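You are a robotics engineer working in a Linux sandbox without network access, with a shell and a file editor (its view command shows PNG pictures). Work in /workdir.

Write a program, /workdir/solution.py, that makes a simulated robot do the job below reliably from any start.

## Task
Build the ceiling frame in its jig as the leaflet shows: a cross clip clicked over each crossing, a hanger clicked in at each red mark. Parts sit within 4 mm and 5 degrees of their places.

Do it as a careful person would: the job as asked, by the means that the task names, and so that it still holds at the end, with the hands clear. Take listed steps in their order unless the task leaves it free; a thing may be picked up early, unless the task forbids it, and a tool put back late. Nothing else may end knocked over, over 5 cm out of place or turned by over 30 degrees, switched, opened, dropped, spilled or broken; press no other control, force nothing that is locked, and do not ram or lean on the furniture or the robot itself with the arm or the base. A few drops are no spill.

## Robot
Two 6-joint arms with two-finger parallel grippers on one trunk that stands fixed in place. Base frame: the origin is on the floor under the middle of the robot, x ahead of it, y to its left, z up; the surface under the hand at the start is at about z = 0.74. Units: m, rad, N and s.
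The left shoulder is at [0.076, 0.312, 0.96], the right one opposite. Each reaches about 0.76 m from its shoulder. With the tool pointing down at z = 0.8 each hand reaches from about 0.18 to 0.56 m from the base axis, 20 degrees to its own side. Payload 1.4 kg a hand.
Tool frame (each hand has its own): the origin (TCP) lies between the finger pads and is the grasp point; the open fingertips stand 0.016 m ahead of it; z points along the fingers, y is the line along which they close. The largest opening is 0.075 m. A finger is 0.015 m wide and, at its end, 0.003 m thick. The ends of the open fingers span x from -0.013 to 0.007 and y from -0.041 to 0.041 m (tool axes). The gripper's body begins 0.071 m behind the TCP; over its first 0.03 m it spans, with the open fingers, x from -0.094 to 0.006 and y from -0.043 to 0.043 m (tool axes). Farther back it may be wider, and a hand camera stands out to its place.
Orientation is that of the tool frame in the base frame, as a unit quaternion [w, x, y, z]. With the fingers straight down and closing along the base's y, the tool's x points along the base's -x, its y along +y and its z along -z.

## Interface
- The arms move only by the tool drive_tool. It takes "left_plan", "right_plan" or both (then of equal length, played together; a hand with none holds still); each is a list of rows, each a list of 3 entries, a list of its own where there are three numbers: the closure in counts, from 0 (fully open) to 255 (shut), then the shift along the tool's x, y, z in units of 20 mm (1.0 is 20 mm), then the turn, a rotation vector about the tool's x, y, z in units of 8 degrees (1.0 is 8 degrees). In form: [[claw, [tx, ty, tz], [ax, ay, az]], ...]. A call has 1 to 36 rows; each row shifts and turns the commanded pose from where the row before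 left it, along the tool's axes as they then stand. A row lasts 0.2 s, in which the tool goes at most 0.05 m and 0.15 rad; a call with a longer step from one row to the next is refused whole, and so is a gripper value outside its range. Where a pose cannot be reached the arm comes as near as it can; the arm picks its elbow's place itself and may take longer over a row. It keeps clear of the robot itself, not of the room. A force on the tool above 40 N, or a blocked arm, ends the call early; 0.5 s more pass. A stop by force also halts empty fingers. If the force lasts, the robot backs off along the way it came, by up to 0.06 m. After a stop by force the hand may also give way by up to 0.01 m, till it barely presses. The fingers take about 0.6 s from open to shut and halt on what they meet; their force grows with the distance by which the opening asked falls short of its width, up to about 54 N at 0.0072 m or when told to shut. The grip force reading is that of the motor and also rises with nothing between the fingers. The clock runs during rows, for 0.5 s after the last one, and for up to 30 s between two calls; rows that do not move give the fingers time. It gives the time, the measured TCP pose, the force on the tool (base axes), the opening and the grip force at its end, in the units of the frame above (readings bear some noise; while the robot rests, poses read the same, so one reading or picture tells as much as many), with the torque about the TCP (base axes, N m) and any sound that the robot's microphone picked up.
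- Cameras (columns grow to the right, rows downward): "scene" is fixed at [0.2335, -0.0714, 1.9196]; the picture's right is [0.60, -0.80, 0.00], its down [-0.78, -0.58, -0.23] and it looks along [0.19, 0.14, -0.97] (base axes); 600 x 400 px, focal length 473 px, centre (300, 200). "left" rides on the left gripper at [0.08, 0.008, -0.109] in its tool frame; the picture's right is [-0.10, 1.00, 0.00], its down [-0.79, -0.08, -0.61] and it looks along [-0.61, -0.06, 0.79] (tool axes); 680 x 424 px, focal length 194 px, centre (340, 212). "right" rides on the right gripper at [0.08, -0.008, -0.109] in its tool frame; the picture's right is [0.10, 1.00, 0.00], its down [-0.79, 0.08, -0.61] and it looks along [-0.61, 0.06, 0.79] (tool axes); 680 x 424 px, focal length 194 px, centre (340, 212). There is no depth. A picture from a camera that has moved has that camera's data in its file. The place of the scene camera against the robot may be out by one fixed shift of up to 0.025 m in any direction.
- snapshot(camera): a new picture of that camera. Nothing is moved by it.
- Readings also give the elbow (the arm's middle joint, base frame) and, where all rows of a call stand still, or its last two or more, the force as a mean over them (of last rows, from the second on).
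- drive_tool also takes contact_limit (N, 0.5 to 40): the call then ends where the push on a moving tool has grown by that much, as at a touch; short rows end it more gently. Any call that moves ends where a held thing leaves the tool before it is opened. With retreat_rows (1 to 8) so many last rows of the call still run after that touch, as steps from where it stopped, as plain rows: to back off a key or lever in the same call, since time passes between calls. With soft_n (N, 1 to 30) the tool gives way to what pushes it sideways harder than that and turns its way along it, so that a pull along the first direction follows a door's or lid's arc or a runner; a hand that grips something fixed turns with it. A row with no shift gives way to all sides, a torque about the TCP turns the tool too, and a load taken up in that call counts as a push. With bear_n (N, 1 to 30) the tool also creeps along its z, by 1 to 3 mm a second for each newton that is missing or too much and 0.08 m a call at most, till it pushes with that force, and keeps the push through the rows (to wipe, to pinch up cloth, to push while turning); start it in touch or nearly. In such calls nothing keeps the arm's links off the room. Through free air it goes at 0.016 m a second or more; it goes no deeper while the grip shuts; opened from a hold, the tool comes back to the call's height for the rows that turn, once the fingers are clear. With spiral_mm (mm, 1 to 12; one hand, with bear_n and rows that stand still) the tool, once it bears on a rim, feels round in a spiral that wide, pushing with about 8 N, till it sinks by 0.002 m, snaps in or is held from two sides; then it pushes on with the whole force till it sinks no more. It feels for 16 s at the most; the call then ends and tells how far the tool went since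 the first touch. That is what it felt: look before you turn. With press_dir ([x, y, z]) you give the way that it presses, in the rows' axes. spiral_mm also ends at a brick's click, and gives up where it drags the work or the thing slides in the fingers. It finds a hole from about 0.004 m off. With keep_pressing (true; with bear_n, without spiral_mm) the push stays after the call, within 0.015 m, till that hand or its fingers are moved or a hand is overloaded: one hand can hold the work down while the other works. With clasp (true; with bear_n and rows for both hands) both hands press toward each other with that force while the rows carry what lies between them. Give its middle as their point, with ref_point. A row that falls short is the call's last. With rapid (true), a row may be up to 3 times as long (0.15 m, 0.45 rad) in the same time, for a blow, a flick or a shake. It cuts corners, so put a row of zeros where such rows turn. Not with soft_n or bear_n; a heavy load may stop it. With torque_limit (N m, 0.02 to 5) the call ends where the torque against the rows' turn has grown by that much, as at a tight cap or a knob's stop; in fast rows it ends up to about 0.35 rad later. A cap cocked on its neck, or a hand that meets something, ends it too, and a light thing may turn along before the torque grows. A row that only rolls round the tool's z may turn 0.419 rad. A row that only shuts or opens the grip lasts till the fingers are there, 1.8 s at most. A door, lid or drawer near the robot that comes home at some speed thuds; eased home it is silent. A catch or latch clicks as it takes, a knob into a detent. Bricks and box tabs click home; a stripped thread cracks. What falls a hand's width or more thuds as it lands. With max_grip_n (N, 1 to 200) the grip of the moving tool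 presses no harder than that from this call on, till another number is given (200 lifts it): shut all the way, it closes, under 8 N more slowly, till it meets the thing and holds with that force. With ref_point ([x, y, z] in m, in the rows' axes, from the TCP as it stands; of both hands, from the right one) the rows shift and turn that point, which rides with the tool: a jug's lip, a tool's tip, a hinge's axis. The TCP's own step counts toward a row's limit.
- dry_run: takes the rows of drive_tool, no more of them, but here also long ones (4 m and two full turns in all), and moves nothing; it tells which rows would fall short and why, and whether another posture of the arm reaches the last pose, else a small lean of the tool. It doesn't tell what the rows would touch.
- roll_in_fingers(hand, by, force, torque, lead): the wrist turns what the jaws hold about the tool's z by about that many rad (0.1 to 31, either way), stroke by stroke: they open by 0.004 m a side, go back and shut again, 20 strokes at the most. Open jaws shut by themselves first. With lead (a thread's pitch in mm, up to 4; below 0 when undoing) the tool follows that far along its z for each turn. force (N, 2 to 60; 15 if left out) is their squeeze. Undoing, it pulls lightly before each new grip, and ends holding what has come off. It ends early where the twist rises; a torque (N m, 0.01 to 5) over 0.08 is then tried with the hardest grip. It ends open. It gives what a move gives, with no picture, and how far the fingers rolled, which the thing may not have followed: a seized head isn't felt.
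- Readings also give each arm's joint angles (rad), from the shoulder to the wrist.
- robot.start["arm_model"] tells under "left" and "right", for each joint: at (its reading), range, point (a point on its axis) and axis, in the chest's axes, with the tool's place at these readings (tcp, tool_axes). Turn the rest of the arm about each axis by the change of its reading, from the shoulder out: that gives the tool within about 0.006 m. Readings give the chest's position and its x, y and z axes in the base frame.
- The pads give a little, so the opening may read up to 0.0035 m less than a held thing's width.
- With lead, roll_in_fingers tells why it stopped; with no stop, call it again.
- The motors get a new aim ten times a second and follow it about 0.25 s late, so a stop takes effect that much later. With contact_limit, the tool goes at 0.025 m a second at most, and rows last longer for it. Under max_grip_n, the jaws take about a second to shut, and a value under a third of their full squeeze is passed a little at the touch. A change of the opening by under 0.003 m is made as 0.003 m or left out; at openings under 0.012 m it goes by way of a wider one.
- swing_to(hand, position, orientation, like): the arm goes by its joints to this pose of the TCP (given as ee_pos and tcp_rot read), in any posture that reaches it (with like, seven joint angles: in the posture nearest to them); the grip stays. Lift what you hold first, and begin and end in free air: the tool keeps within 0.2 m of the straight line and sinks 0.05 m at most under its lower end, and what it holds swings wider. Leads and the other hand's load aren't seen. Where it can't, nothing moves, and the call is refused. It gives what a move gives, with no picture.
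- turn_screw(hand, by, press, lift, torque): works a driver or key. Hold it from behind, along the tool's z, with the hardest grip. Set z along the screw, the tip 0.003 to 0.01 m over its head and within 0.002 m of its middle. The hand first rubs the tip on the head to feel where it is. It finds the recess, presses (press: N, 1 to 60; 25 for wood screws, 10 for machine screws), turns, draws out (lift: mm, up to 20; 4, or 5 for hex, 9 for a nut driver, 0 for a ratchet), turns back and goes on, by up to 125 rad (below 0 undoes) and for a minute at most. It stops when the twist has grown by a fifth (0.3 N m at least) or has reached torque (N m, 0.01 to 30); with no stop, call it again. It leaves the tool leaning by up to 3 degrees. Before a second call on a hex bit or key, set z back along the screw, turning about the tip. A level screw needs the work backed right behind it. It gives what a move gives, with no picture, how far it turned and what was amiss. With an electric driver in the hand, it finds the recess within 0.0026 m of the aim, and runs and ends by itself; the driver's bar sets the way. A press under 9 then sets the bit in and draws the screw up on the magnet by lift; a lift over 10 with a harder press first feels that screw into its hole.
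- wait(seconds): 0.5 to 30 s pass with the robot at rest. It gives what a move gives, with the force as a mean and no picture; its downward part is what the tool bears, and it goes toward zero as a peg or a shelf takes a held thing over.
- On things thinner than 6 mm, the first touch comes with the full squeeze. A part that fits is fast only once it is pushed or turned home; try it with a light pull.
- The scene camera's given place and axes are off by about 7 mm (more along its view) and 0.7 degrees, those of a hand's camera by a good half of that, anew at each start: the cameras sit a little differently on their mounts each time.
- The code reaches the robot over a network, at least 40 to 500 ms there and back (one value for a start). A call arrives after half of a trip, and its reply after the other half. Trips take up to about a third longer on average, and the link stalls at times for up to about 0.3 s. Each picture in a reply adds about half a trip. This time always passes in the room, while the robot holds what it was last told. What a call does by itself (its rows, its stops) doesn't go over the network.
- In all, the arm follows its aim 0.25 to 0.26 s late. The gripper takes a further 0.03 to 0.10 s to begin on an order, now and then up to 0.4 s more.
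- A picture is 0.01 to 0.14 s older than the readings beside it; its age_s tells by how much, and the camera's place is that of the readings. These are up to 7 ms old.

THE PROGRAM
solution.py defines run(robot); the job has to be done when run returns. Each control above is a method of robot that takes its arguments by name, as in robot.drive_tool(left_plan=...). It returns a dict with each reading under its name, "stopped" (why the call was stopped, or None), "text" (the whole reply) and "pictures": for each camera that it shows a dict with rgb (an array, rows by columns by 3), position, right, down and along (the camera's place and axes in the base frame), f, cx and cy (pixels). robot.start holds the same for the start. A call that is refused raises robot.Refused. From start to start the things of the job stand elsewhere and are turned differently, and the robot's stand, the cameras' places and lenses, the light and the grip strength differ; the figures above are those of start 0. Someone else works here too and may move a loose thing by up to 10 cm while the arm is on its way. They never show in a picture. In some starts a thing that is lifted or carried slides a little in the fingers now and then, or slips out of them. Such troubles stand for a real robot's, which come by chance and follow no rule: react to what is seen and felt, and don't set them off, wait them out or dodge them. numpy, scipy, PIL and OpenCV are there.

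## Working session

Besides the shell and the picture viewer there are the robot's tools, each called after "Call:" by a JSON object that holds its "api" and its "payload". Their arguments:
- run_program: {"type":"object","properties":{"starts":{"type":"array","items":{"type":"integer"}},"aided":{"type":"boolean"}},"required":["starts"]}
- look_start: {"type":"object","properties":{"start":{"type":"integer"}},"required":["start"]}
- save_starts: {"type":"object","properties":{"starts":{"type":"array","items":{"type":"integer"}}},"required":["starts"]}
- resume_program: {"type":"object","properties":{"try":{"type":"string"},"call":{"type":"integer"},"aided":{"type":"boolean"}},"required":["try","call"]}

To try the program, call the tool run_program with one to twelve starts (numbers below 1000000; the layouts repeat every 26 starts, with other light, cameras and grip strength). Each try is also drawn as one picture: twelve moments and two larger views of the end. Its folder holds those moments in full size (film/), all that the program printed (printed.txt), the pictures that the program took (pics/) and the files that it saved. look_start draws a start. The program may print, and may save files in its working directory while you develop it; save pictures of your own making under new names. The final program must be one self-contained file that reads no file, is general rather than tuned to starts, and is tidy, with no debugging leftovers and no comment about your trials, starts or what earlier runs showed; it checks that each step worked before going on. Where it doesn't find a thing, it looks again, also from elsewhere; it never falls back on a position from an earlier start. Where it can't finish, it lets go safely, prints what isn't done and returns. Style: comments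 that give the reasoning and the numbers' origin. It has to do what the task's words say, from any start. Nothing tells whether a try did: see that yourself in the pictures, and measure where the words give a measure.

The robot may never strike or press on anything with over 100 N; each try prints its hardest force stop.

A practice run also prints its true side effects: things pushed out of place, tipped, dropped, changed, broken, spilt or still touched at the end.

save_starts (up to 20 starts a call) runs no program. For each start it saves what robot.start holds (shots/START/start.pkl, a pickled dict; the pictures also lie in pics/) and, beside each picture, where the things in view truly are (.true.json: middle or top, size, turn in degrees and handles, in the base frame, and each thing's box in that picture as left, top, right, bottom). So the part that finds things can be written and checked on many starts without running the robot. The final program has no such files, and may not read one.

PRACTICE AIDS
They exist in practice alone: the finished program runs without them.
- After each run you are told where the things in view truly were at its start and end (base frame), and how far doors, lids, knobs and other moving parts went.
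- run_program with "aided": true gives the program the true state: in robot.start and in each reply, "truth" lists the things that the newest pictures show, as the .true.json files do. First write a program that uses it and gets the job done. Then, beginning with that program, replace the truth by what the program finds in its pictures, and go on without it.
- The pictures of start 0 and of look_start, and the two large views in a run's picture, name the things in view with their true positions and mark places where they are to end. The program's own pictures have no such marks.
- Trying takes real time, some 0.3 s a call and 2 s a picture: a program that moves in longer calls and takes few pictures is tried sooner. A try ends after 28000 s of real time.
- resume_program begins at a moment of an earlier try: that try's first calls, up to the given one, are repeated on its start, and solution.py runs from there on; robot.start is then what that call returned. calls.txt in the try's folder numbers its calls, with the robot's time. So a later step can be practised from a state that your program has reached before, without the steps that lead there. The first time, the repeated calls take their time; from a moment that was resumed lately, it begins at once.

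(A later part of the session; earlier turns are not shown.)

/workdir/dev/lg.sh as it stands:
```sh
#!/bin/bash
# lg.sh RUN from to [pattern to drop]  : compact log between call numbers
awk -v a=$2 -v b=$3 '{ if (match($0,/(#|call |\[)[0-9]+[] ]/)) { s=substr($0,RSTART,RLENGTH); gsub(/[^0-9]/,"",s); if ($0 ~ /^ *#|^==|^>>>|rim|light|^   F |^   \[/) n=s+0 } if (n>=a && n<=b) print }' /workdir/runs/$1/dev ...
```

```bash
cd /workdir && dev/lg.sh 016_start22 150 720 "#[0-9]\|== call\|light\|  F \|^   F" | cut -c1-120 | head -150
```

```text
 seen [-1.1 11.2 2.7 3.9 -0.1 0.7] 12.0 14.3
 aim [3. 1.1 3.7 0.2 -0.4 -0.2] worst 3.9 4.5 seat [0. 0.]
 aim [0.9 -0.7 3.6 0.3 -0.2 0.1] worst 1.4 4.5 seat [0. 0.]
 aim [0.2 0.2 -0.9 0.3 -0.1 0.] worst 0.3 1.9 seat [0. 0.]
 rim 10 [159] [0.8 3.7 4.2] [0.9 0.3 -0.4] F [-0.6 -2.1 0.8] M [0.26 0.03 0.02] 0.0467
 seen [1.3 5.3 4.9 2.8 0.3 -0.4] 5.9 13.3
 aim [-1.8 9.6 -1.9 0.1 0. -0.1] worst 9.8 2.4 seat [0. 0.]
 aim [-1.6 1.6 0.2 -0. -0.1 -0.2] worst 2.7 0.3 seat [0. 0.]
 aim [1.4 1. 1.9 -0. -0.2 0.4] worst 2.8 2.1 seat [0. 0.]
 aim [-0. 0.1 -1. -0.3 0.2 -0.3] worst 1.0 1.9 seat [0. 0.]
 rim 10 [170] [2. 4.1 4.4] [0.8 -0.5 0.1] F [-0.2 -1.1 2.3] M [-0.08 0.05 0.01] 0.0467
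 seen [1.8 4.9 5.8 3.3 -0.3 0.1] 5.8 15.7
 aim [-0.2 -0.7 -0.2 0.1 -0.1 0.3] worst 1.5 0.4 seat [0. 0.]
 rim 10 [175] [-2.4 2.4 4.] [0.2 0.6 -0.2] F [1. 1.1 2.1] M [0.16 0.1 -0.02] 0.0467
 seen [-2.4 4.3 5.7 3.1 0.7 -0.2] 5.5 15.3
 aim [-1.5 2.6 -3.2 0.2 0.3 -0.3] worst 3.6 3.9 seat [0. 0.]
 aim [1.1 0.3 0.6 0.2 0.1 -0.4] worst 2.5 1.2 seat [0. 0.]
 aim [-0.1 1.4 2. -0.2 -0.2 -0.4] worst 2.0 2.7 seat [0. 0.]
 rim 10 [186] [-1.1 3.8 3.7] [0.7 -0. 0.4] F [0.5 0.3 2.6] M [0.02 0.04 0.04] 0.0467
 seen [-2.6 5.7 5.6 3.1 0.2 0.7] 7.3 14.7
>>> [189] Trouble: a long  does not go in
to stopover [26. -285. 0.] up 1.0 lean 5
picking long  right [0.374, -0.21, 0.749] lean 15 [0. 0. 12.]
picked 0.0467 [0.2 0. 1.1 -0. 0. 0.2]
to seat [60. 0. 30.] up 1.0 lean 15
 aim [0.3 -5. -0.9 -1. 1.3 -0.1] worst 5.0 4.2 seat [0. 0.]
 aim [-0. -2.4 -1.2 -0.5 0.1 0.3] worst 2.8 2.7 seat [0. 0.]
 aim [-1.1 34.7 1.7 0.6 -0. -0.2] worst 34.8 3.5 seat [0. 0.]
 aim [-1.3 3.2 -0.2 0.2 -0.2 0.2] worst 3.7 0.9 seat [0. 0.]
 rim 10 [218] [-0.7 5.8 5.2] [0.8 -0.3 0.2] F [1.3 2.7 3.5] M [-0.33 0.12 0.06] 0.0467
 seen [-2.2 8.1 5.9 2.2 -0.2 0.3] 8.6 12.4
 aim [2. 1.7 0.5 -0.2 0. -0.3] worst 3.5 1.2 seat [0. 0.]
 aim [-1.3 0.1 -2.1 0.1 0.1 0.3] worst 2.2 2.5 seat [0. 0.]
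 aim [1. 0. 1.4 0. -0.1 0.1] worst 1.3 1.6 seat [0. 0.]
 rim 10 [227] [-0.4 -1. 0.2] [-0.2 0.3 -0.2] F [1.1 0.6 1.2] M [0.03 0.1 0.04] 0.0467
 seen [-0.3 -0.5 -0. -0. 0.2 -0.3] 1.3 0.2
 inspect [1.5 0.7]
picking clip left [0.523, 0.313, 0.754] lean 0 [0. 0. 21.]
picked 0.051 [0.2 1. 0.3 1.5 0.7 -0.1]
to seat [-60. -125. 20.] up 1.0 lean 2
 aim [0.7 -0.2 3.5 0.4 0. 0.6] worst 1.0 3.6 seat [-1.3 -0.5]
 rim 28 [247] [0.8 1. 15.4] [0. 0.2 -0.] F [1.4 -2.5 -0.6] M [0.02 0.01 0.02] 0.051
 rim 10 [248] [-0.1 -0.7 2.1] [-0.4 0.2 -0.1] F [-2. 2. 2.6] M [-0.04 -0.02 -0.01] 0.051
 seen [1.4 0.9 2.4 0.9 0.2 -0.] 1.7 2.8
 [252] heard: snap
picking clip left [0.523, 0.217, 0.754] lean 8 [0. 0. 21.]
picked 0.0513 [0.3 3.5 -0.1 2.2 0.9 -0.4]
to seat [-60. 0. 20.] up 1.0 lean 5
 aim [1.2 0.6 6. 2.3 -0.2 0.5] worst 1.5 6.8 seat [-0.6 0.8]
 aim [0.8 -0.3 -38.2 52.8 2.2 1.3] worst 7.9 52.9 seat [-0.5 1.2]
>>> [270] Trouble: a clip has slid in the fingers
to stopover [82. 352. 0.] up 1.0 lean 60
picking clip right [0.54, -0.112, 0.754] lean 8 [0. 0. 21.]
picked 0.051 [0.1 -0.5 -0.8 -1.7 1.2 0.]
to seat [-60. 0. 20.] up 1.0 lean 6
 aim [1.9 -0.6 2.5 -1.6 -0.2 -0.2] worst 2.1 3.0 seat [-0.1 1.1]
 aim [0.5 -1.7 0.5 0.2 -0.8 -0.6] worst 2.0 0.9 seat [-0. 1.2]
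 aim [-0.8 -0.9 -0.8 -0.1 0.4 0.2] worst 1.3 1.0 seat [-0.2 1.]
 rim 28 [297] [0.1 -0.7 29.7] [-0.4 -0.4 -0.2] F [-0.5 -2.2 4.7] M [0.04 -0.13 -0.05] 0.051
 aim [0.7 0.6 1. 0.2 -0.2 0.2] worst 1.1 1.2 seat [0.1 1.]
 rim 28 [300] [-0.8 1.3 30.2] [0.3 0. -0.2] F [-1.1 -2.6 5.8] M [0.11 -0.1 -0.01] 0.051
 aim [0.2 -0.8 -1.2 -0.4 -0.1 -0.3] worst 1.0 1.3 seat [-0.2 1.4]
 rim 28 [303] [0.6 -1.1 29.] [-0.5 -1. -0.3] F [-1.9 -4.2 6.1] M [0.08 -0.12 -0.01] 0.051
 aim [-0.3 0.4 1.3 0.4 -0.2 0.2] worst 0.6 1.5 seat [-0.2 1.4]
 rim 28 [306] [-1.4 1.1 29.7] [-0.1 -0.2 -0.3] F [-0.4 0.4 8.] M [0.1 -0.15 -0.01] 0.051
 aim [-0.2 -0.7 -1.7 -0.1 0.3 -0.] worst 0.7 1.9 seat [-0.1 1.3]
 rim 28 [309] [0.2 -2.4 14.9] [-0.9 -0.4 -0.3] F [-0.7 -0.9 0.8] M [0.03 -0.07 -0.05] 0.051
 rim 10 [310] [0.1 -1.4 3.] [-0.7 -0.4 -0.4] F [0.3 -0.1 3.] M [0.04 -0.01 0.] 0.051
 seen [0.6 -1.6 2.7 -0. 0.2 -0.3] 1.9 2.8
 [315] heard: snap
picking clip left [0.396, 0.431, 0.754] lean 0 [0. 0. 27.]
>>> [322] Trouble: a clip is not where it was
 truth err [('l', 3), ('l', 2), ('s', 2), ('s', 8), ('s', 6), ('c', 5), ('c', 9), ('c', 9), ('c', 6), ('c', 14), ('h', 2
picking clip left [0.557, 0.137, 0.754] lean 15 [0. 0. 21.]
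picked 0.0513 [-1. 30.4 8.8 -42.8 0.6 -0.2]
to stopover [10. 477. 0.] up 1.0 lean 58
picking clip left [0.317, 0.555, 0.76] lean 0 [0. 0. 27.]
>>> [352] Trouble: a clip is not where it was
 truth err [('l', 3), ('l', 2), ('s', 2), ('s', 8), ('s', 6), ('c', 5), ('c', 9), ('c', 7), ('c', 6), ('h', 22), ('h', 2
picking clip right [0.548, -0.057, 0.754] lean 23 [0. 0. 21.]
picked 0.051 [0.1 -1.7 -3.7 -1.2 0.7 0.7]
to seat [-60. 125. 20.] up 1.0 lean 21
 aim [3.6 -1.2 -0.6 0.2 -1.1 -0.5] worst 4.1 1.2 seat [-0.9 0.3]
 aim [0.5 -1.1 -0.3 -0.3 0.1 -0.1] worst 1.3 0.4 seat [-1.1 0.3]
 rim 28 [377] [-1.2 0.4 26.4] [-0.1 -0.3 -0.1] F [-0.5 -3.5 3.7] M [0.03 -0.12 -0.04] 0.051
 aim [-1.1 0.2 0.9 0.1 -0.2 0.1] worst 1.2 1.0 seat [-0.9 0.6]
 rim 28 [380] [-1.5 2. 28.1] [0.2 0. -0.2] F [-1.2 -2.8 2.9] M [0.07 -0.07 -0.02] 0.051
 aim [-0.3 1.4 2. 0.4 0.2 0.3] worst 1.6 2.2 seat [-0.9 0.5]
 rim 28 [383] [-0. 0.9 29.1] [0.2 -0.5 -0.1] F [0.1 0.7 5.5] M [0.03 -0.08 -0.04] 0.051
 aim [0.3 -0.9 -0.9 -0.1 0.2 -0.4] worst 1.2 1.0 seat [-1. 0.8]
 rim 28 [386] [-1.4 1. 28.5] [0.2 -0.3 -0.1] F [-1.6 -1.8 3.5] M [0.04 -0.07 -0.03] 0.051
 aim [0.4 -0.8 -1.7 -0. -0.1 -0.] worst 0.9 1.8 seat [-0.8 0.6]
 rim 28 [389] [-1. -0.1 28.1] [-0.1 -0.6 -0.3] F [-1.6 -1.7 5.8] M [0.02 -0.09 -0.05] 0.051
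>>> [390] Trouble: a clip does not go in
to stopover [-112. -261. 0.] up 1.0 lean 21
 [393] right hand out of reach, approached as far as the arm can: row 15 (row 15: the arm would meet the robot's body; s
 [395] right hand out of reach, approached as far as the arm can: row 1 (row 1: the arm would meet the robot's body; sho
 [396] right hand out of reach, approached as far as the arm can: row 2 (row 2: the arm would meet the robot's body; sho
>>> [400] Trouble: a clip is not where it was
 truth err [('l', 5), ('l', 2), ('s', 2), ('s', 8), ('s', 6), ('c', 5), ('c', 5), ('c', 6), ('h', 22), ('h', 22), ('h', 
 [419] right hand out of reach, approached as far as the arm can: row 2 (row 2: joint 4 at its end (1 is at the shoulder
 [421] right hand out of reach, approached as far as the arm can: row 1 (row 1: joint 4 at its end (1 is at the shoulder
 [423] right hand out of reach, approached as far as the arm can: row 1 (row 1: joint 4 at its end (1 is at the shoulder
 [425] right hand out of reach, approached as far as the arm can: row 18 (row 18: joint 4 at its end (1 is at the should
 [429] right hand out of reach, approached as far as the arm can: row 13 (row 13: joint 6 at its end (1 is at the should
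 [431] right hand out of reach, approached as far as the arm can: row 1 (row 1: joint 6 at its end (1 is at the shoulder
 truth err [('l', 5), ('l', 2), ('s', 2), ('s', 8), ('s', 6), ('c', 5), ('c', 5), ('c', 6), ('h', 22), ('h', 22), ('h', 
picking clip left [0.533, 0.043, 0.754] lean 15 [0. 0. 21.]
picked 0.051 [-0.4 4.5 -0.6 -0.7 -0.2 0.5]
to seat [-60. 125. 20.] up 1.0 lean 16
 aim [1.4 -2.3 3. -3. 0.7 -0.2] worst 2.9 4.3 seat [-0.6 0.1]
 aim [0. 0.1 0.4 0.5 0. 0.] worst 0.2 0.5 seat [-0.6 0.8]
 rim 28 [468] [-0.9 -2.9 15.1] [-1.1 0.4 0.1] F [0.2 0.1 0.1] M [-0. -0. 0.03] 0.051
 rim 10 [469] [-0.4 2.4 8.1] [1. 0.1 -0.3] F [-0.6 -0.5 5.9] M [0.02 0.07 -0.02] 0.051
 seen [-0.1 4. 9.6 0.5 -0.1 -0.1] 4.1 9.8
 aim [0.2 -3.6 -3.7 -0.5 -0.4 0.2] worst 3.7 4.1 seat [-1. 0.7]
 aim [-0.6 -0.8 -0.1 -0.5 -0.5 0.2] worst 1.1 0.4 seat [-0.9 0.8]
 rim 28 [476] [-0.8 3.3 28.8] [0.9 0.1 -0.3] F [-2.6 -0.2 7.4] M [-0.16 -0.17 -0.05] 0.051
 aim [0.7 -0.7 0.8 -2.9 -1.4 0.8] worst 1.4 2.3 seat [-0.7 0.8]
 rim 28 [479] [1.2 -2.2 14.9] [-1.1 0.2 0.3] F [0.2 -1.2 -0.2] M [0.04 0. 0.05] 0.051
 rim 10 [480] [2.1 -4.1 2.9] [-1.2 -0.3 0.6] F [-0.9 -0.4 4.1] M [-0.09 -0.03 0.04] 0.051
 seen [1.7 -5.1 2.3 -4.7 -0. -0.2] 5.5 3.8
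 aim [-1. 2.9 1.1 8.9 1.2 -0.1] worst 3.3 4.3 seat [-0.9 0.3]
 aim [0.4 -0.3 -1.2 -1.5 0.1 -0.7] worst 0.9 1.8 seat [-0.9 0.8]
 rim 28 [487] [-0.1 -1.8 17.] [-0.7 0.1 0.1] F [-0.3 1.7 0.4] M [0.03 0.04 -0.02] 0.051
 rim 10 [488] [0.7 4.6 8.] [1.2 -0.1 0.] F [-0.5 -0.6 6.7] M [0.1 -0.18 -0.03] 0.051
 seen [0.6 4.3 9.1 0.2 -0. 0.2] 4.4 9.2
 aim [1.3 -2.9 -2.8 -6. 0.6 0.3] worst 3.4 5.0 seat [-0.7 0.5]
 aim [-1.2 0.1 -0.5 -0.2 0.2 0.4] worst 1.4 0.7 seat [-0.5 0.4]
 rim 28 [495] [-0.8 -3.2 15.1] [-1. 0.2 0.2] F [0.1 -0.5 -0.1] M [0.02 0.04 0.03] 0.051
 rim 10 [496] [0. -1.6 5.4] [0. 0.4 0.] F [-0.4 -1.8 3.6] M [0.02 -0. 0.01] 0.051
 seen [0.4 2.6 7. 7.3 -0. -0.] 2.8 9.4
>>> [499] Trouble: a clip does not go in
to stopover [163. 254. 0.] up 1.0 lean 19
picking clip left [0.484, 0.337, 0.754] lean 0 [0. 0. 21.]
picked 0.0513 [0.3 2.1 -0.7 0.5 0.6 -1.1]
to seat [-60. 125. 20.] up 1.0 lean 1
 aim [1.5 -0. 3.3 1.4 -0. 0.2] worst 1.6 3.8 seat [-1.2 0.9]
 rim 28 [521] [-2.3 0.7 28.] [0.2 0.3 -0.1] F [-2.3 -0.1 10.3] M [-0.14 -0.22 -0.03] 0.0513
 aim [-2.2 -0.4 -1.1 -1.9 0.1 0.] worst 2.3 1.8 seat [-0.6 0.7]
 aim [0.1 0.7 -1.8 0.4 0.7 0.2] worst 0.8 2.2 seat [-1.1 0.6]
 rim 28 [526] [-0.3 -1.5 18.8] [-0.3 0.4 -0.] F [-0.5 0.5 -0.4] M [0.01 -0.03 0.07] 0.0513
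 rim 10 [527] [0.4 -1.2 1.4] [-0. 0. 0.2] F [1. -1.9 0.8] M [0.03 -0.01 0.12] 0.0513
 seen [1.6 -0.8 6.1 49.6 1.7 -1.1] 7.9 19.8
 aim [0.1 5.3 -3.1 11. 0.1 -0.1] worst 5.7 6.7 seat [-1.2 1.3]
>>> [531] Trouble: a clip has slid in the fingers
to stopover [178. 235. 18.] up 0.0 lean 30
picking clip left [0.498, 0.318, 0.758] lean 38 [0. 0. 21.]
>>> [544] Trouble: a clip is not where it was
 truth err [('l', 4), ('l', 0), ('s', 2), ('s', 6), ('s', 7), ('c', 5), ('c', 7), ('h', 22), ('h', 22), ('h', 20), ('h',
```

```bash
cd /workdir/dev && export OMP_NUM_THREADS=1 OPENBLAS_NUM_THREADS=1 && ./lg.sh 016_start22 264 272 xxx; ./lg.sh 016_start22 326 345 xxx | grep -v jig | head -20; ./lg.sh 016_start22 526 531 xxx; ./lg.sh 016_start22 140 160 "jig"
```

```text
 #266 observe jig sc 0.74 seen 0.19 odd 3.9 [-0.7 -0.6 1.7] [0.2 0.7 -0.2]
 #266 held clip sc 0.65 seen 0.76 odd 1.8 [2.4 -2.4 -1.1] [-1.1 -1.8 0.5]
 #266 held clip sc 0.65 seen 0.76 odd 0.5 [3. -3. -1.7] [-1.4 -2.2 0.3]
picked 0.0513 [0.3 3.5 -0.1 2.2 0.9 -0.4]
to seat [-60. 0. 20.] up 1.0 lean 5
 #268 observe jig sc 0.80 seen 0.17 odd 1.3 [-0.3 -0.3 0.3] [-0.2 0. 0.1]
 #268 held clip sc 0.70 seen 0.76 odd 0.9 [0.4 2.2 1.] [2.1 -0.3 0.6]
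 #268 held clip sc 0.71 seen 0.76 odd 0.5 [0.4 2.2 1.] [1.9 -0.5 0.6]
 #268 part long  sc 0.67 seen 0.42 odd 0.5 [0.2 -0.2 -0.2] [-0.2 0.7 -0.]
 #268 part short  sc 0.82 seen 0.38 odd 0.9 [0.5 0.2 -0.9] [-0.7 0.2 -0.1]
 aim [1.2 0.6 6. 2.3 -0.2 0.5] worst 1.5 6.8 seat [-0.6 0.8]
 #270 observe jig sc 0.80 seen 0.16 odd 0.4 [-0.1 -0.1 -0.] [-0.1 0. -0.]
 #270 held clip sc 0.70 seen 0.76 odd 0.3 [-0. -0.2 -0.1] [-0.4 -0.1 0.]
 #270 held clip sc 0.81 seen 0.41 odd 5.3 [0.8 0.7 -39.2] [52.9 2.1 1.2]
 #270 part long  sc 0.60 seen 0.49 odd 0.6 [0.1 0.4 -0.3] [0.7 -0.2 0.]
 #270 part short  sc 0.67 seen 0.43 odd 0.8 [0.2 0.4 0.1] [0.8 0.5 -0.2]
 aim [0.8 -0.3 -38.2 52.8 2.2 1.3] worst 7.9 52.9 seat [-0.5 1.2]
>>> [270] Trouble: a clip has slid in the fingers
to stopover [82. 352. 0.] up 1.0 lean 60
== call 330 t 644 : found again, seated 7/15
 truth err [('l', 3), ('l', 2), ('s', 2), ('s', 8), ('s', 6), ('c', 5), ('c', 9), ('c', 9), ('c', 6), ('c', 14), ('h', 22), ('h', 22), ('h', 20), ('h', 20), ('c', 19)]
picking clip left [0.557, 0.137, 0.754] lean 15 [0. 0. 21.]
 #333 part clip sc 0.67 seen 0.73 odd 2.3 [0.7 -3. -0.3] [-0.1 -0.8 -0.7]
 #333 part clip sc 0.71 seen 0.90 odd 2.1 [1.2 -2. -1.1] [-0.1 0.4 -0.7]
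 #336 part clip sc 0.67 seen 0.77 odd 2.0 [0.5 1.6 -0.2] [0.2 -0.5 -0.1]
 #341 held clip sc 0.70 seen 0.78 odd 1.1 [0.9 -0.3 -1.] [0.5 -0.3 -0.3]
 #341 held clip sc 0.75 seen 0.74 odd 3.7 [-5.9 2.1 -22.7] [4.7 43.2 0.6]
picked 0.0513 [-1. 30.4 8.8 -42.8 0.6 -0.2]
to stopover [10. 477. 0.] up 1.0 lean 58
 #343 held clip sc 0.72 seen 0.51 odd 1.4 [0.4 1.1 -0.4] [-2.1 -0.7 -0.7]
 #343 held clip sc 0.81 seen 0.52 odd 3.2 [-3. 23.3 -0.3] [-1.9 -0.4 -0.3]
 rim 28 [526] [-0.3 -1.5 18.8] [-0.3 0.4 -0.] F [-0.5 0.5 -0.4] M [0.01 -0.03 0.07] 0.0513
 rim 10 [527] [0.4 -1.2 1.4] [-0. 0. 0.2] F [1. -1.9 0.8] M [0.03 -0.01 0.12] 0.0513
 light [528] [0.5 -1.5 0.8] [-0.2 0. 0.1] F [0.6 -0.5 5.4] M [-0.07 -0.01 0.05] 0.0513
 #529 observe jig sc 0.71 seen 0.21 odd 1.7 [-0.7 -1. -0.7] [-0.1 0.2 -0.1]
 #529 held clip sc 0.71 seen 0.62 odd 0.9 [0.4 0.5 0.7] [0.1 -0.5 -0.4]
 #529 held clip sc 0.84 seen 0.41 odd 3.8 [0.6 -0.1 4.7] [49.7 2. -1.3]
 seen [1.6 -0.8 6.1 49.6 1.7 -1.1] 7.9 19.8
 #531 observe jig sc 0.62 seen 0.20 odd 1.8 [-0.5 0.5 0.6] [-0. -0. 0.2]
 #531 held clip sc 0.69 seen 0.47 odd 2.2 [-0.3 5.2 -2.9] [10.4 0.1 0.]
 #531 held clip sc 0.63 seen 0.49 odd 0.4 [0.4 0.8 -0.7] [1.4 -0.5 0.2]
 #531 part long  sc 0.50 seen 0.72 odd 5.8 [0.6 -4.4 7.6] [5.3 0.7 0.6]
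 #531 part short  sc 0.60 seen 0.22 odd 1.2 [-1.2 0.8 0.4] [1. 0. -0.]
 aim [0.1 5.3 -3.1 11. 0.1 -0.1] worst 5.7 6.7 seat [-1.2 1.3]
>>> [531] Trouble: a clip has slid in the fingers
to stopover [178. 235. 18.] up 0.0 lean 30
 #143 held long  sc 0.78 seen 0.46 odd 0.6 [0.4 0.3 -0.4] [-0.1 -0.2 0.1]
picked 0.0467 [-1.5 0. 0.5 0.4 0.4 0.1]
to seat [60. 0. 30.] up 1.0 lean 7
 #145 held long  sc 0.73 seen 0.46 odd 0.8 [-0.4 1.5 -0.3] [0.1 0.9 0.]
 aim [-1.6 -4. 0.7 -0.9 1.2 -0.] worst 4.3 3.8 seat [0. 0.]
 #148 held long  sc 0.73 seen 0.46 odd 0.4 [0. -0.5 0.] [0. 0. 0.]
 aim [-0.2 -1.7 -0.2 -0.1 0.3 0.] worst 1.7 0.5 seat [0. 0.]
== call 148 t 283 : aimed, seated 4/15
 rim 10 [149] [0.5 7.8 4.3] [1.4 -0.6 0.4] F [-2.9 -2.8 -0.6] M [0.18 -0.01 -0.05] 0.0467
 light [150] [0.4 8. 2.3] [1.4 -0.6 0.4] F [1.2 1.7 2.1] M [0.08 0.12 0.03] 0.0467
 #151 held long  sc 0.74 seen 0.44 odd 0.9 [-0.1 1.1 0.9] [2.6 0.2 0.]
 seen [-1.1 11.2 2.7 3.9 -0.1 0.7] 12.0 14.3
 #153 held long  sc 0.72 seen 0.44 odd 0.1 [-0. 0.6 -0.2] [-0.1 0.1 0.]
 #153 held long  sc 0.73 seen 0.43 odd 0.9 [-0.4 11.2 0.7] [0.4 0. -0.]
 aim [3. 1.1 3.7 0.2 -0.4 -0.2] worst 3.9 4.5 seat [0. 0.]
 #156 held long  sc 0.72 seen 0.44 odd 0.3 [-0. -0.4 0.1] [0.2 0.1 0.]
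 aim [0.9 -0.7 3.6 0.3 -0.2 0.1] worst 1.4 4.5 seat [0. 0.]
 #158 held long  sc 0.72 seen 0.44 odd 0.4 [0.1 -0.4 -0.] [-0.1 -0.2 -0.]
 #158 held long  sc 0.72 seen 0.44 odd 1.3 [-0.8 16. -0.1] [-0.2 -0.3 0.]
 aim [0.2 0.2 -0.9 0.3 -0.1 0.] worst 0.3 1.9 seat [0. 0.]
== call 158 t 301 : aimed, seated 4/15
 rim 10 [159] [0.8 3.7 4.2] [0.9 0.3 -0.4] F [-0.6 -2.1 0.8] M [0.26 0.03 0.02] 0.0467
 light [160] [0.7 3.7 3.9] [0.9 0.2 -0.4] F [-0.1 0. 3.8] M [0.1 0.12 0.] 0.0467
```

```bash
cd /workdir/dev && export OMP_NUM_THREADS=1 OPENBLAS_NUM_THREADS=1 && python view.py 016_start22 268:z 268r:z 270:z 333:z 153:170,100,510,424 153r:170,100,510,424
```

```text
(no output)
```

View /workdir/v/a.png

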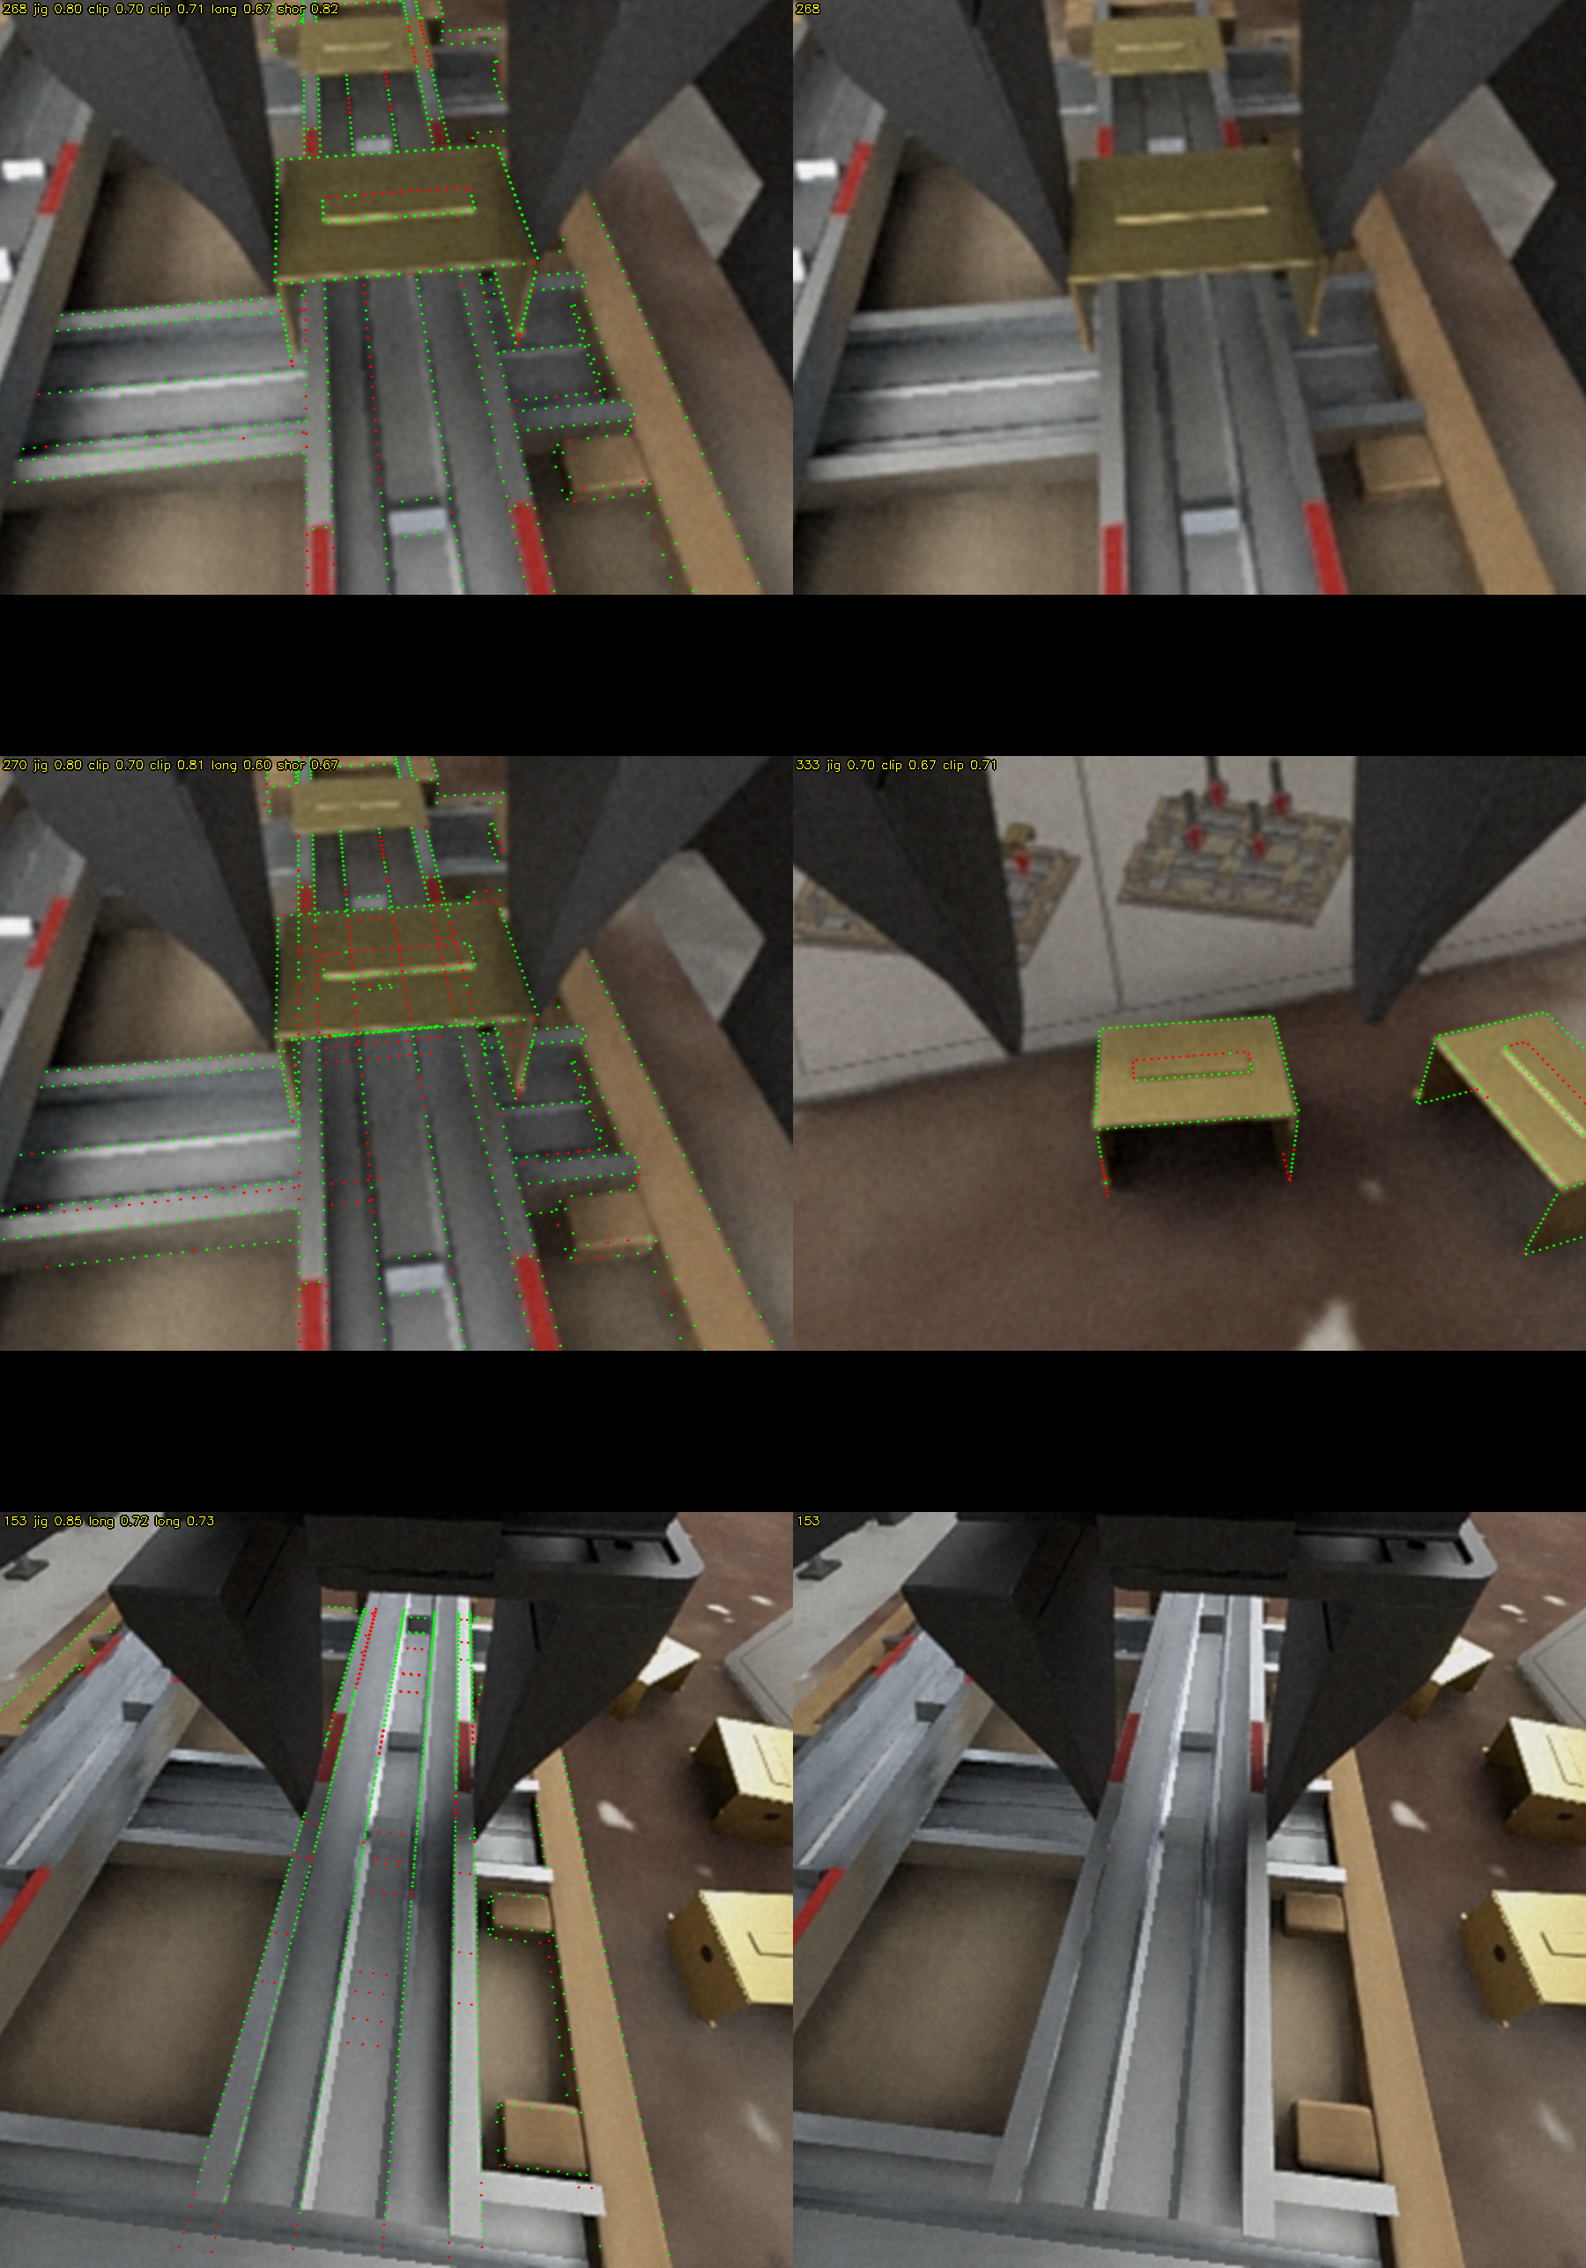

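```bash
cd /workdir && wc -l src/*.py && cat src/a_geometry.py src/b_models.py
```

```text
   98 src/a_geometry.py
  141 src/b_models.py
  215 src/c_vision.py
  251 src/d_arm.py
   89 src/e_room.py
  144 src/f_search.py
  287 src/g_plan.py
  502 src/h_job.py
 1727 total
import math

import cv2
import numpy as np
from scipy.spatial import ConvexHull
from scipy.spatial.distance import cdist
from scipy.spatial.transform import Rotation

MM = 1e-3
DEG = math.pi / 180
TABLE = 0.74                      # height of the table top
UP = np.array([0.0, 0.0, 1.0])
RNG = np.random.default_rng(0)
log = print  #DEV


# ---------------------------------------------------------------------------------------------
# Poses: 4 x 4 matrices. Every helper also takes stacks of them.
# ---------------------------------------------------------------------------------------------

def rot(vec):
    return Rotation.from_rotvec(vec).as_matrix()


def rotvec(R):
    return Rotation.from_matrix(R).as_rotvec()


def about(axis, angle):
    """Rotation by angle about the x (0), y (1) or z (2) axis."""
    angle = np.asarray(angle, float)
    i, j = (axis + 1) % 3, (axis + 2) % 3
    R = np.zeros(angle.shape + (3, 3))
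    R[..., axis, axis] = 1
    R[..., i, i] = R[..., j, j] = np.cos(angle)
    R[..., j, i] = np.sin(angle)
    R[..., i, j] = -np.sin(angle)
    return R


def pose(p=(0, 0, 0), R=np.eye(3)):
    p = np.asarray(p, float)
    T = np.zeros(np.broadcast_shapes(p.shape[:-1], R.shape[:-2]) + (4, 4))
    T[..., :3, :3], T[..., :3, 3], T[..., 3, 3] = R, p, 1
    return T


def inv(T):
    Rt = np.swapaxes(T[..., :3, :3], -1, -2)
    return pose(-(Rt @ T[..., :3, 3:])[..., 0], Rt)


def carry(T, P):
    """Points P (n x 3), given in the frame T, in the frame that T is given in."""
    return P @ np.swapaxes(T[..., :3, :3], -1, -2) + T[..., None, :3, 3]


def nudge(T, d):
    """T shifted by d[:3] and turned by d[3:] about its own origin, both in world axes."""
    d = np.asarray(d, float)
    return pose(T[..., :3, 3] + d[..., :3], rot(d[..., 3:]) @ T[..., :3, :3])


def gap(A, B):
    """The nudge that takes B to A."""
    turn = rotvec(A[..., :3, :3] @ np.swapaxes(B[..., :3, :3], -1, -2))
    return np.concatenate([A[..., :3, 3] - B[..., :3, 3], turn], -1)


def raised(T, height):
    return pose(height * UP) @ T


def norm(v):
    return np.linalg.norm(v, axis=-1)


def skew(v):
    return np.cross(np.eye(3), v)


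def spread(shift_mm, turn_deg, axes=np.eye(3)):
    """Covariance of a pose's error (a nudge), from standard deviations along the given axes."""
    L = np.zeros((6, 6))
    L[:3, :3], L[3:, 3:] = axes * np.multiply(shift_mm, MM), axes * np.multiply(turn_deg, DEG)
    return L @ L.T


def levered(covariance, lever):
    """The same error, as it shows at a point that lies lever away."""
    A = np.eye(6)
    A[:3, 3:] = -skew(lever)
    return A @ covariance @ A.T


def tool_axes(yaw, pitch=0.0):
    """Fingers down, leaning by pitch (degrees) towards the compass direction yaw."""
    return about(2, np.multiply(yaw, DEG)) @ about(1, math.pi - np.multiply(pitch, DEG))


# ---------------------------------------------------------------------------------------------
# Shapes of the things, in mm, as measured in close hand-camera pictures.
# ---------------------------------------------------------------------------------------------

def mirrored(items):
    """Boxes or segments (two corners each), completed by their mirror images in x and y."""
    out = {}
    for a, b in items:
        for m in ((1, 1, 1), (-1, 1, 1), (1, -1, 1), (-1, -1, 1)):
            ends = np.array([a, b], float) * m
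            out.setdefault(tuple(np.sort(ends, 0).ravel()), ends * MM)
    return np.array(list(out.values()))


def box_edges(lo, hi):
    edges = []
    for a in range(3):
        for i in (lo, hi):
            for j in (lo, hi):
                ends = np.array([lo, hi], float)
                ends[:, (a + 1) % 3], ends[:, (a + 2) % 3] = i[(a + 1) % 3], j[(a + 2) % 3]
                edges.append(ends)
    return edges


def sample(segments, step):
    """Points along segments, and the direction of the segment at each."""
    points, directions = [], []
    for a, b in segments:
        n = max(1, round(norm(b - a) / step))
        points.append(a + np.outer((np.arange(n) + 0.5) / n, b - a))
        directions.append(np.tile((b - a) / norm(b - a), (n, 1)))
    return np.concatenate(points), np.concatenate(directions)


class Shape:
    """A body made of boxes, symmetric in x and y, with the edges that pictures show of it."""

    def __init__(self, name, boxes, step, segments=None):
        self.name = name
        self.boxes = np.sort(mirrored(boxes), 1)
        self.lo, self.hi = self.boxes[:, 0].min(0), self.boxes[:, 1].max(0)
        self.middle = (self.lo + self.hi) / 2
        if segments is None:
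            P, D = sample([e for box in self.boxes for e in box_edges(*box)], step * MM)
            # At a real edge one or three of the four quarters around it are solid.
            u, v = np.roll(D, 1, 1) * 0.2 * MM, np.roll(D, 2, 1) * 0.2 * MM
            solid = sum(self.distance(P + i * u + j * v) == 0 for i in (-1, 1) for j in (-1, 1))
            self.points, self.directions = P[solid % 2 == 1], D[solid % 2 == 1]
        else:
            self.points, self.directions = sample(mirrored(segments), step * MM)

    def distance(self, P):
        """Distance of points from the body, 0 inside it."""
        least = np.inf
        for lo, hi in self.boxes:
            out = P - np.clip(P, lo, hi)
            least = np.minimum(least, np.einsum("...i,...i", out, out))
        return np.sqrt(least)

    def hides(self, eye, P):
        """Whether the body is in the line of sight from eye to each point."""
        ray = P - eye
        ray[np.abs(ray) < 1e-9] = 1e-9
        a = (self.boxes[:, 0] + 0.05 * MM - eye) / ray[:, None]
        b = (self.boxes[:, 1] - 0.05 * MM - eye) / ray[:, None]
        enter, leave = np.minimum(a, b).max(2), np.maximum(a, b).min(2)
        return ((enter < leave) & (leave > 0) & (enter < 1 - 0.3 * MM / norm(ray)[:, None])).any(1)


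def channel(name, half, marks=()):
    """C profile, 47 x 18, along x, open side up. The origin is under the middle of its floor."""
    boxes = [((-half, -23.5, 0), (half, 23.5, 1)), ((-half, 22.5, 0), (half, 23.5, 18)),
             ((-half, 18.3, 17), (half, 23.5, 18))]
    edges = [((-half, y, z), (half, y, z)) for y, z in ((23.5, 18), (18.3, 18), (23.5, 0), (8, 1.3))]
    edges += [((half, -23.5, 1), (half, 23.5, 1)), ((half, 23.5, 0), (half, 23.5, 18)),
              ((half, 18.3, 18), (half, 23.5, 18))]
    for x in marks:               # the ends of the red marks on the lips, and the tabs on the floor
        for side in (-1, 1):
            edges += [((x + side * 15.3, 18.3, 18), (x + side * 15.3, 23.5, 18)),
                      ((x + side * 22.5, -5, 6), (x + side * 22.5, 5, 6)),
                      ((x + side * 16.5, -5, 1), (x + side * 16.5, 5, 1))]
    return Shape(name, boxes, 3, edges)


PLATE = 11.6                      # top of the jig's plate
PITCH, GAUGE, MARK = 125, 60, 62.5  # short slots at y = 0, +-125; long at x = +-60; red marks at +-62.5
RAIL_BOXES = [
    ((121.1, -164.5, PLATE), (136.7, 164.5, 21.3)),
    ((GAUGE - 36.9, 170.9, PLATE), (GAUGE + 36.9, 186.4, 39.7)),
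    *[((100.4, y + s * 25.2, PLATE), (121.1, y + s * 37.6, 21.3)) for y in (0, PITCH) for s in (-1, 1)],
    *[((GAUGE + s * 24.5, 155.9, PLATE), (GAUGE + s * 36.9, 170.9, 39.7)) for s in (-1, 1)]]
JIG = Shape("jig", [((-139.8, -189.2, 0), (139.8, 189.2, PLATE)), *RAIL_BOXES], 5)
RAILS = Shape("the jig without the middle of its plate",
              [((125, -189.2, 0), (139.8, 189.2, PLATE)), ((-139.8, 175, 0), (139.8, 189.2, PLATE)), *RAIL_BOXES], 50)
SHORT = channel("short channel", 120)
LONG = channel("long channel", 170, [MARK])
# A U of sheet metal with a rib on top. The bends are round, so the top looks a little small.
CLIP = Shape("clip", [((-25, -17.6, 27.7), (25, 17.6, 28.6)), ((24.6, -17.9, 0), (24.8, 17.9, 27.7))], 2, [
    ((-25, 17.6, 28.6), (25, 17.6, 28.6)), ((25, -17.6, 28.6), (25, 17.6, 28.6)),
    ((24.7, 18, 0), (24.7, 18, 27)), ((24.7, -18, 0), (24.7, 18, 0)),
    ((-15.5, 3.6, 29.4), (15.5, 3.6, 29.4)), ((15.5, -3.6, 29.4), (15.5, 3.6, 29.4))])
HANGER = Shape("hanger", [((-16, -18, 0), (16, 18, 21)), ((-7, -6, 21), (7, 6, 105))], 2.5)
# The leaflet's board, with z out of its face and x up along it. It leans back by 30 degrees.
LEAFLET = Shape("leaflet", [((-150, -210, -60), (150, 210, 0))], 6,
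                [((-150, 210, 0), (150, 210, 0)), ((150, -210, 0), (150, 210, 0))])
LEAFLET_ON_FOOT = pose(R=about(1, -60 * DEG)) @ pose((0.15, 0, 0))
# The beam that carries the arms, and their two posts; the origin lies between the shoulders.
TRUNK = Shape("trunk", [((-75, -520, -190), (75, 520, -105)), ((-45, 255, -105), (45, 345, 40))], 100)
PARKED_ARM = Shape("parked arm", [((-130, -160, -200), (130, 160, 200))], 100)

# A finger, in the tool frame; y counts outward from its pad. Its front face lies at x = 6.5.
FINGER_OUTER = np.array([(6.5, -0.1, 15), (6.5, 2.7, 6), (6.5, 4.3, -4), (6.5, 6.7, -16),
                         (6.5, 14.4, -34), (6.5, 21, -50)])
FINGER_BACK = np.array([(-2, 0, 15), (-13, 0, 6), (-24, 0, -10), (-37, 0, -30)])
FINGER_END = np.array([(6.5, 0.5, 10.8), (6.5, 2.5, 10.8)])
# The same as two convex pieces, a millimetre too large, for what a finger hides.
FINGER_PLANES = [ConvexHull(np.array(corners) * MM).equations for corners in (
    [(7.5, 0, 13), (7.5, 3.5, 13), (-3, 0, 17), (-3, 3, 17), (-15, 0, 6), (-30, 0, -16),
     (7.5, 0, -16), (7.5, 8, -16)],
    [(7.5, 0, -16), (7.5, 8, -16), (-30, 0, -16), (7.5, 0, -65), (7.5, 28, -65), (-70, 0, -65)])]
# The outline of the gripper's body as the hand's camera sees it.
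BODY_HALF = np.array([(6, 66, -63), (6, 60, -75), (6, 40, -86), (6, 33, -130)]) * MM
BODY_OUTLINE = np.r_[BODY_HALF, BODY_HALF[::-1] * (1, -1, 1)]


def on_fingers(points_mm, opening):
    """Points given for one finger, placed on both."""
    P = np.asarray(points_mm) * MM + (0, opening / 2, 0)
    return np.concatenate([P, P * (1, -1, 1)])


class Fingers:
    """The outline of both fingers as the hand's camera sees it."""
    name = "fingers"

    def __init__(self, opening):
        pairs = [*zip(FINGER_OUTER, FINGER_OUTER[1:]), *zip(FINGER_BACK, FINGER_BACK[1:]), *[FINGER_END] * 3]
        self.points, self.directions = sample(on_fingers(pairs, opening), 2 * MM)
```

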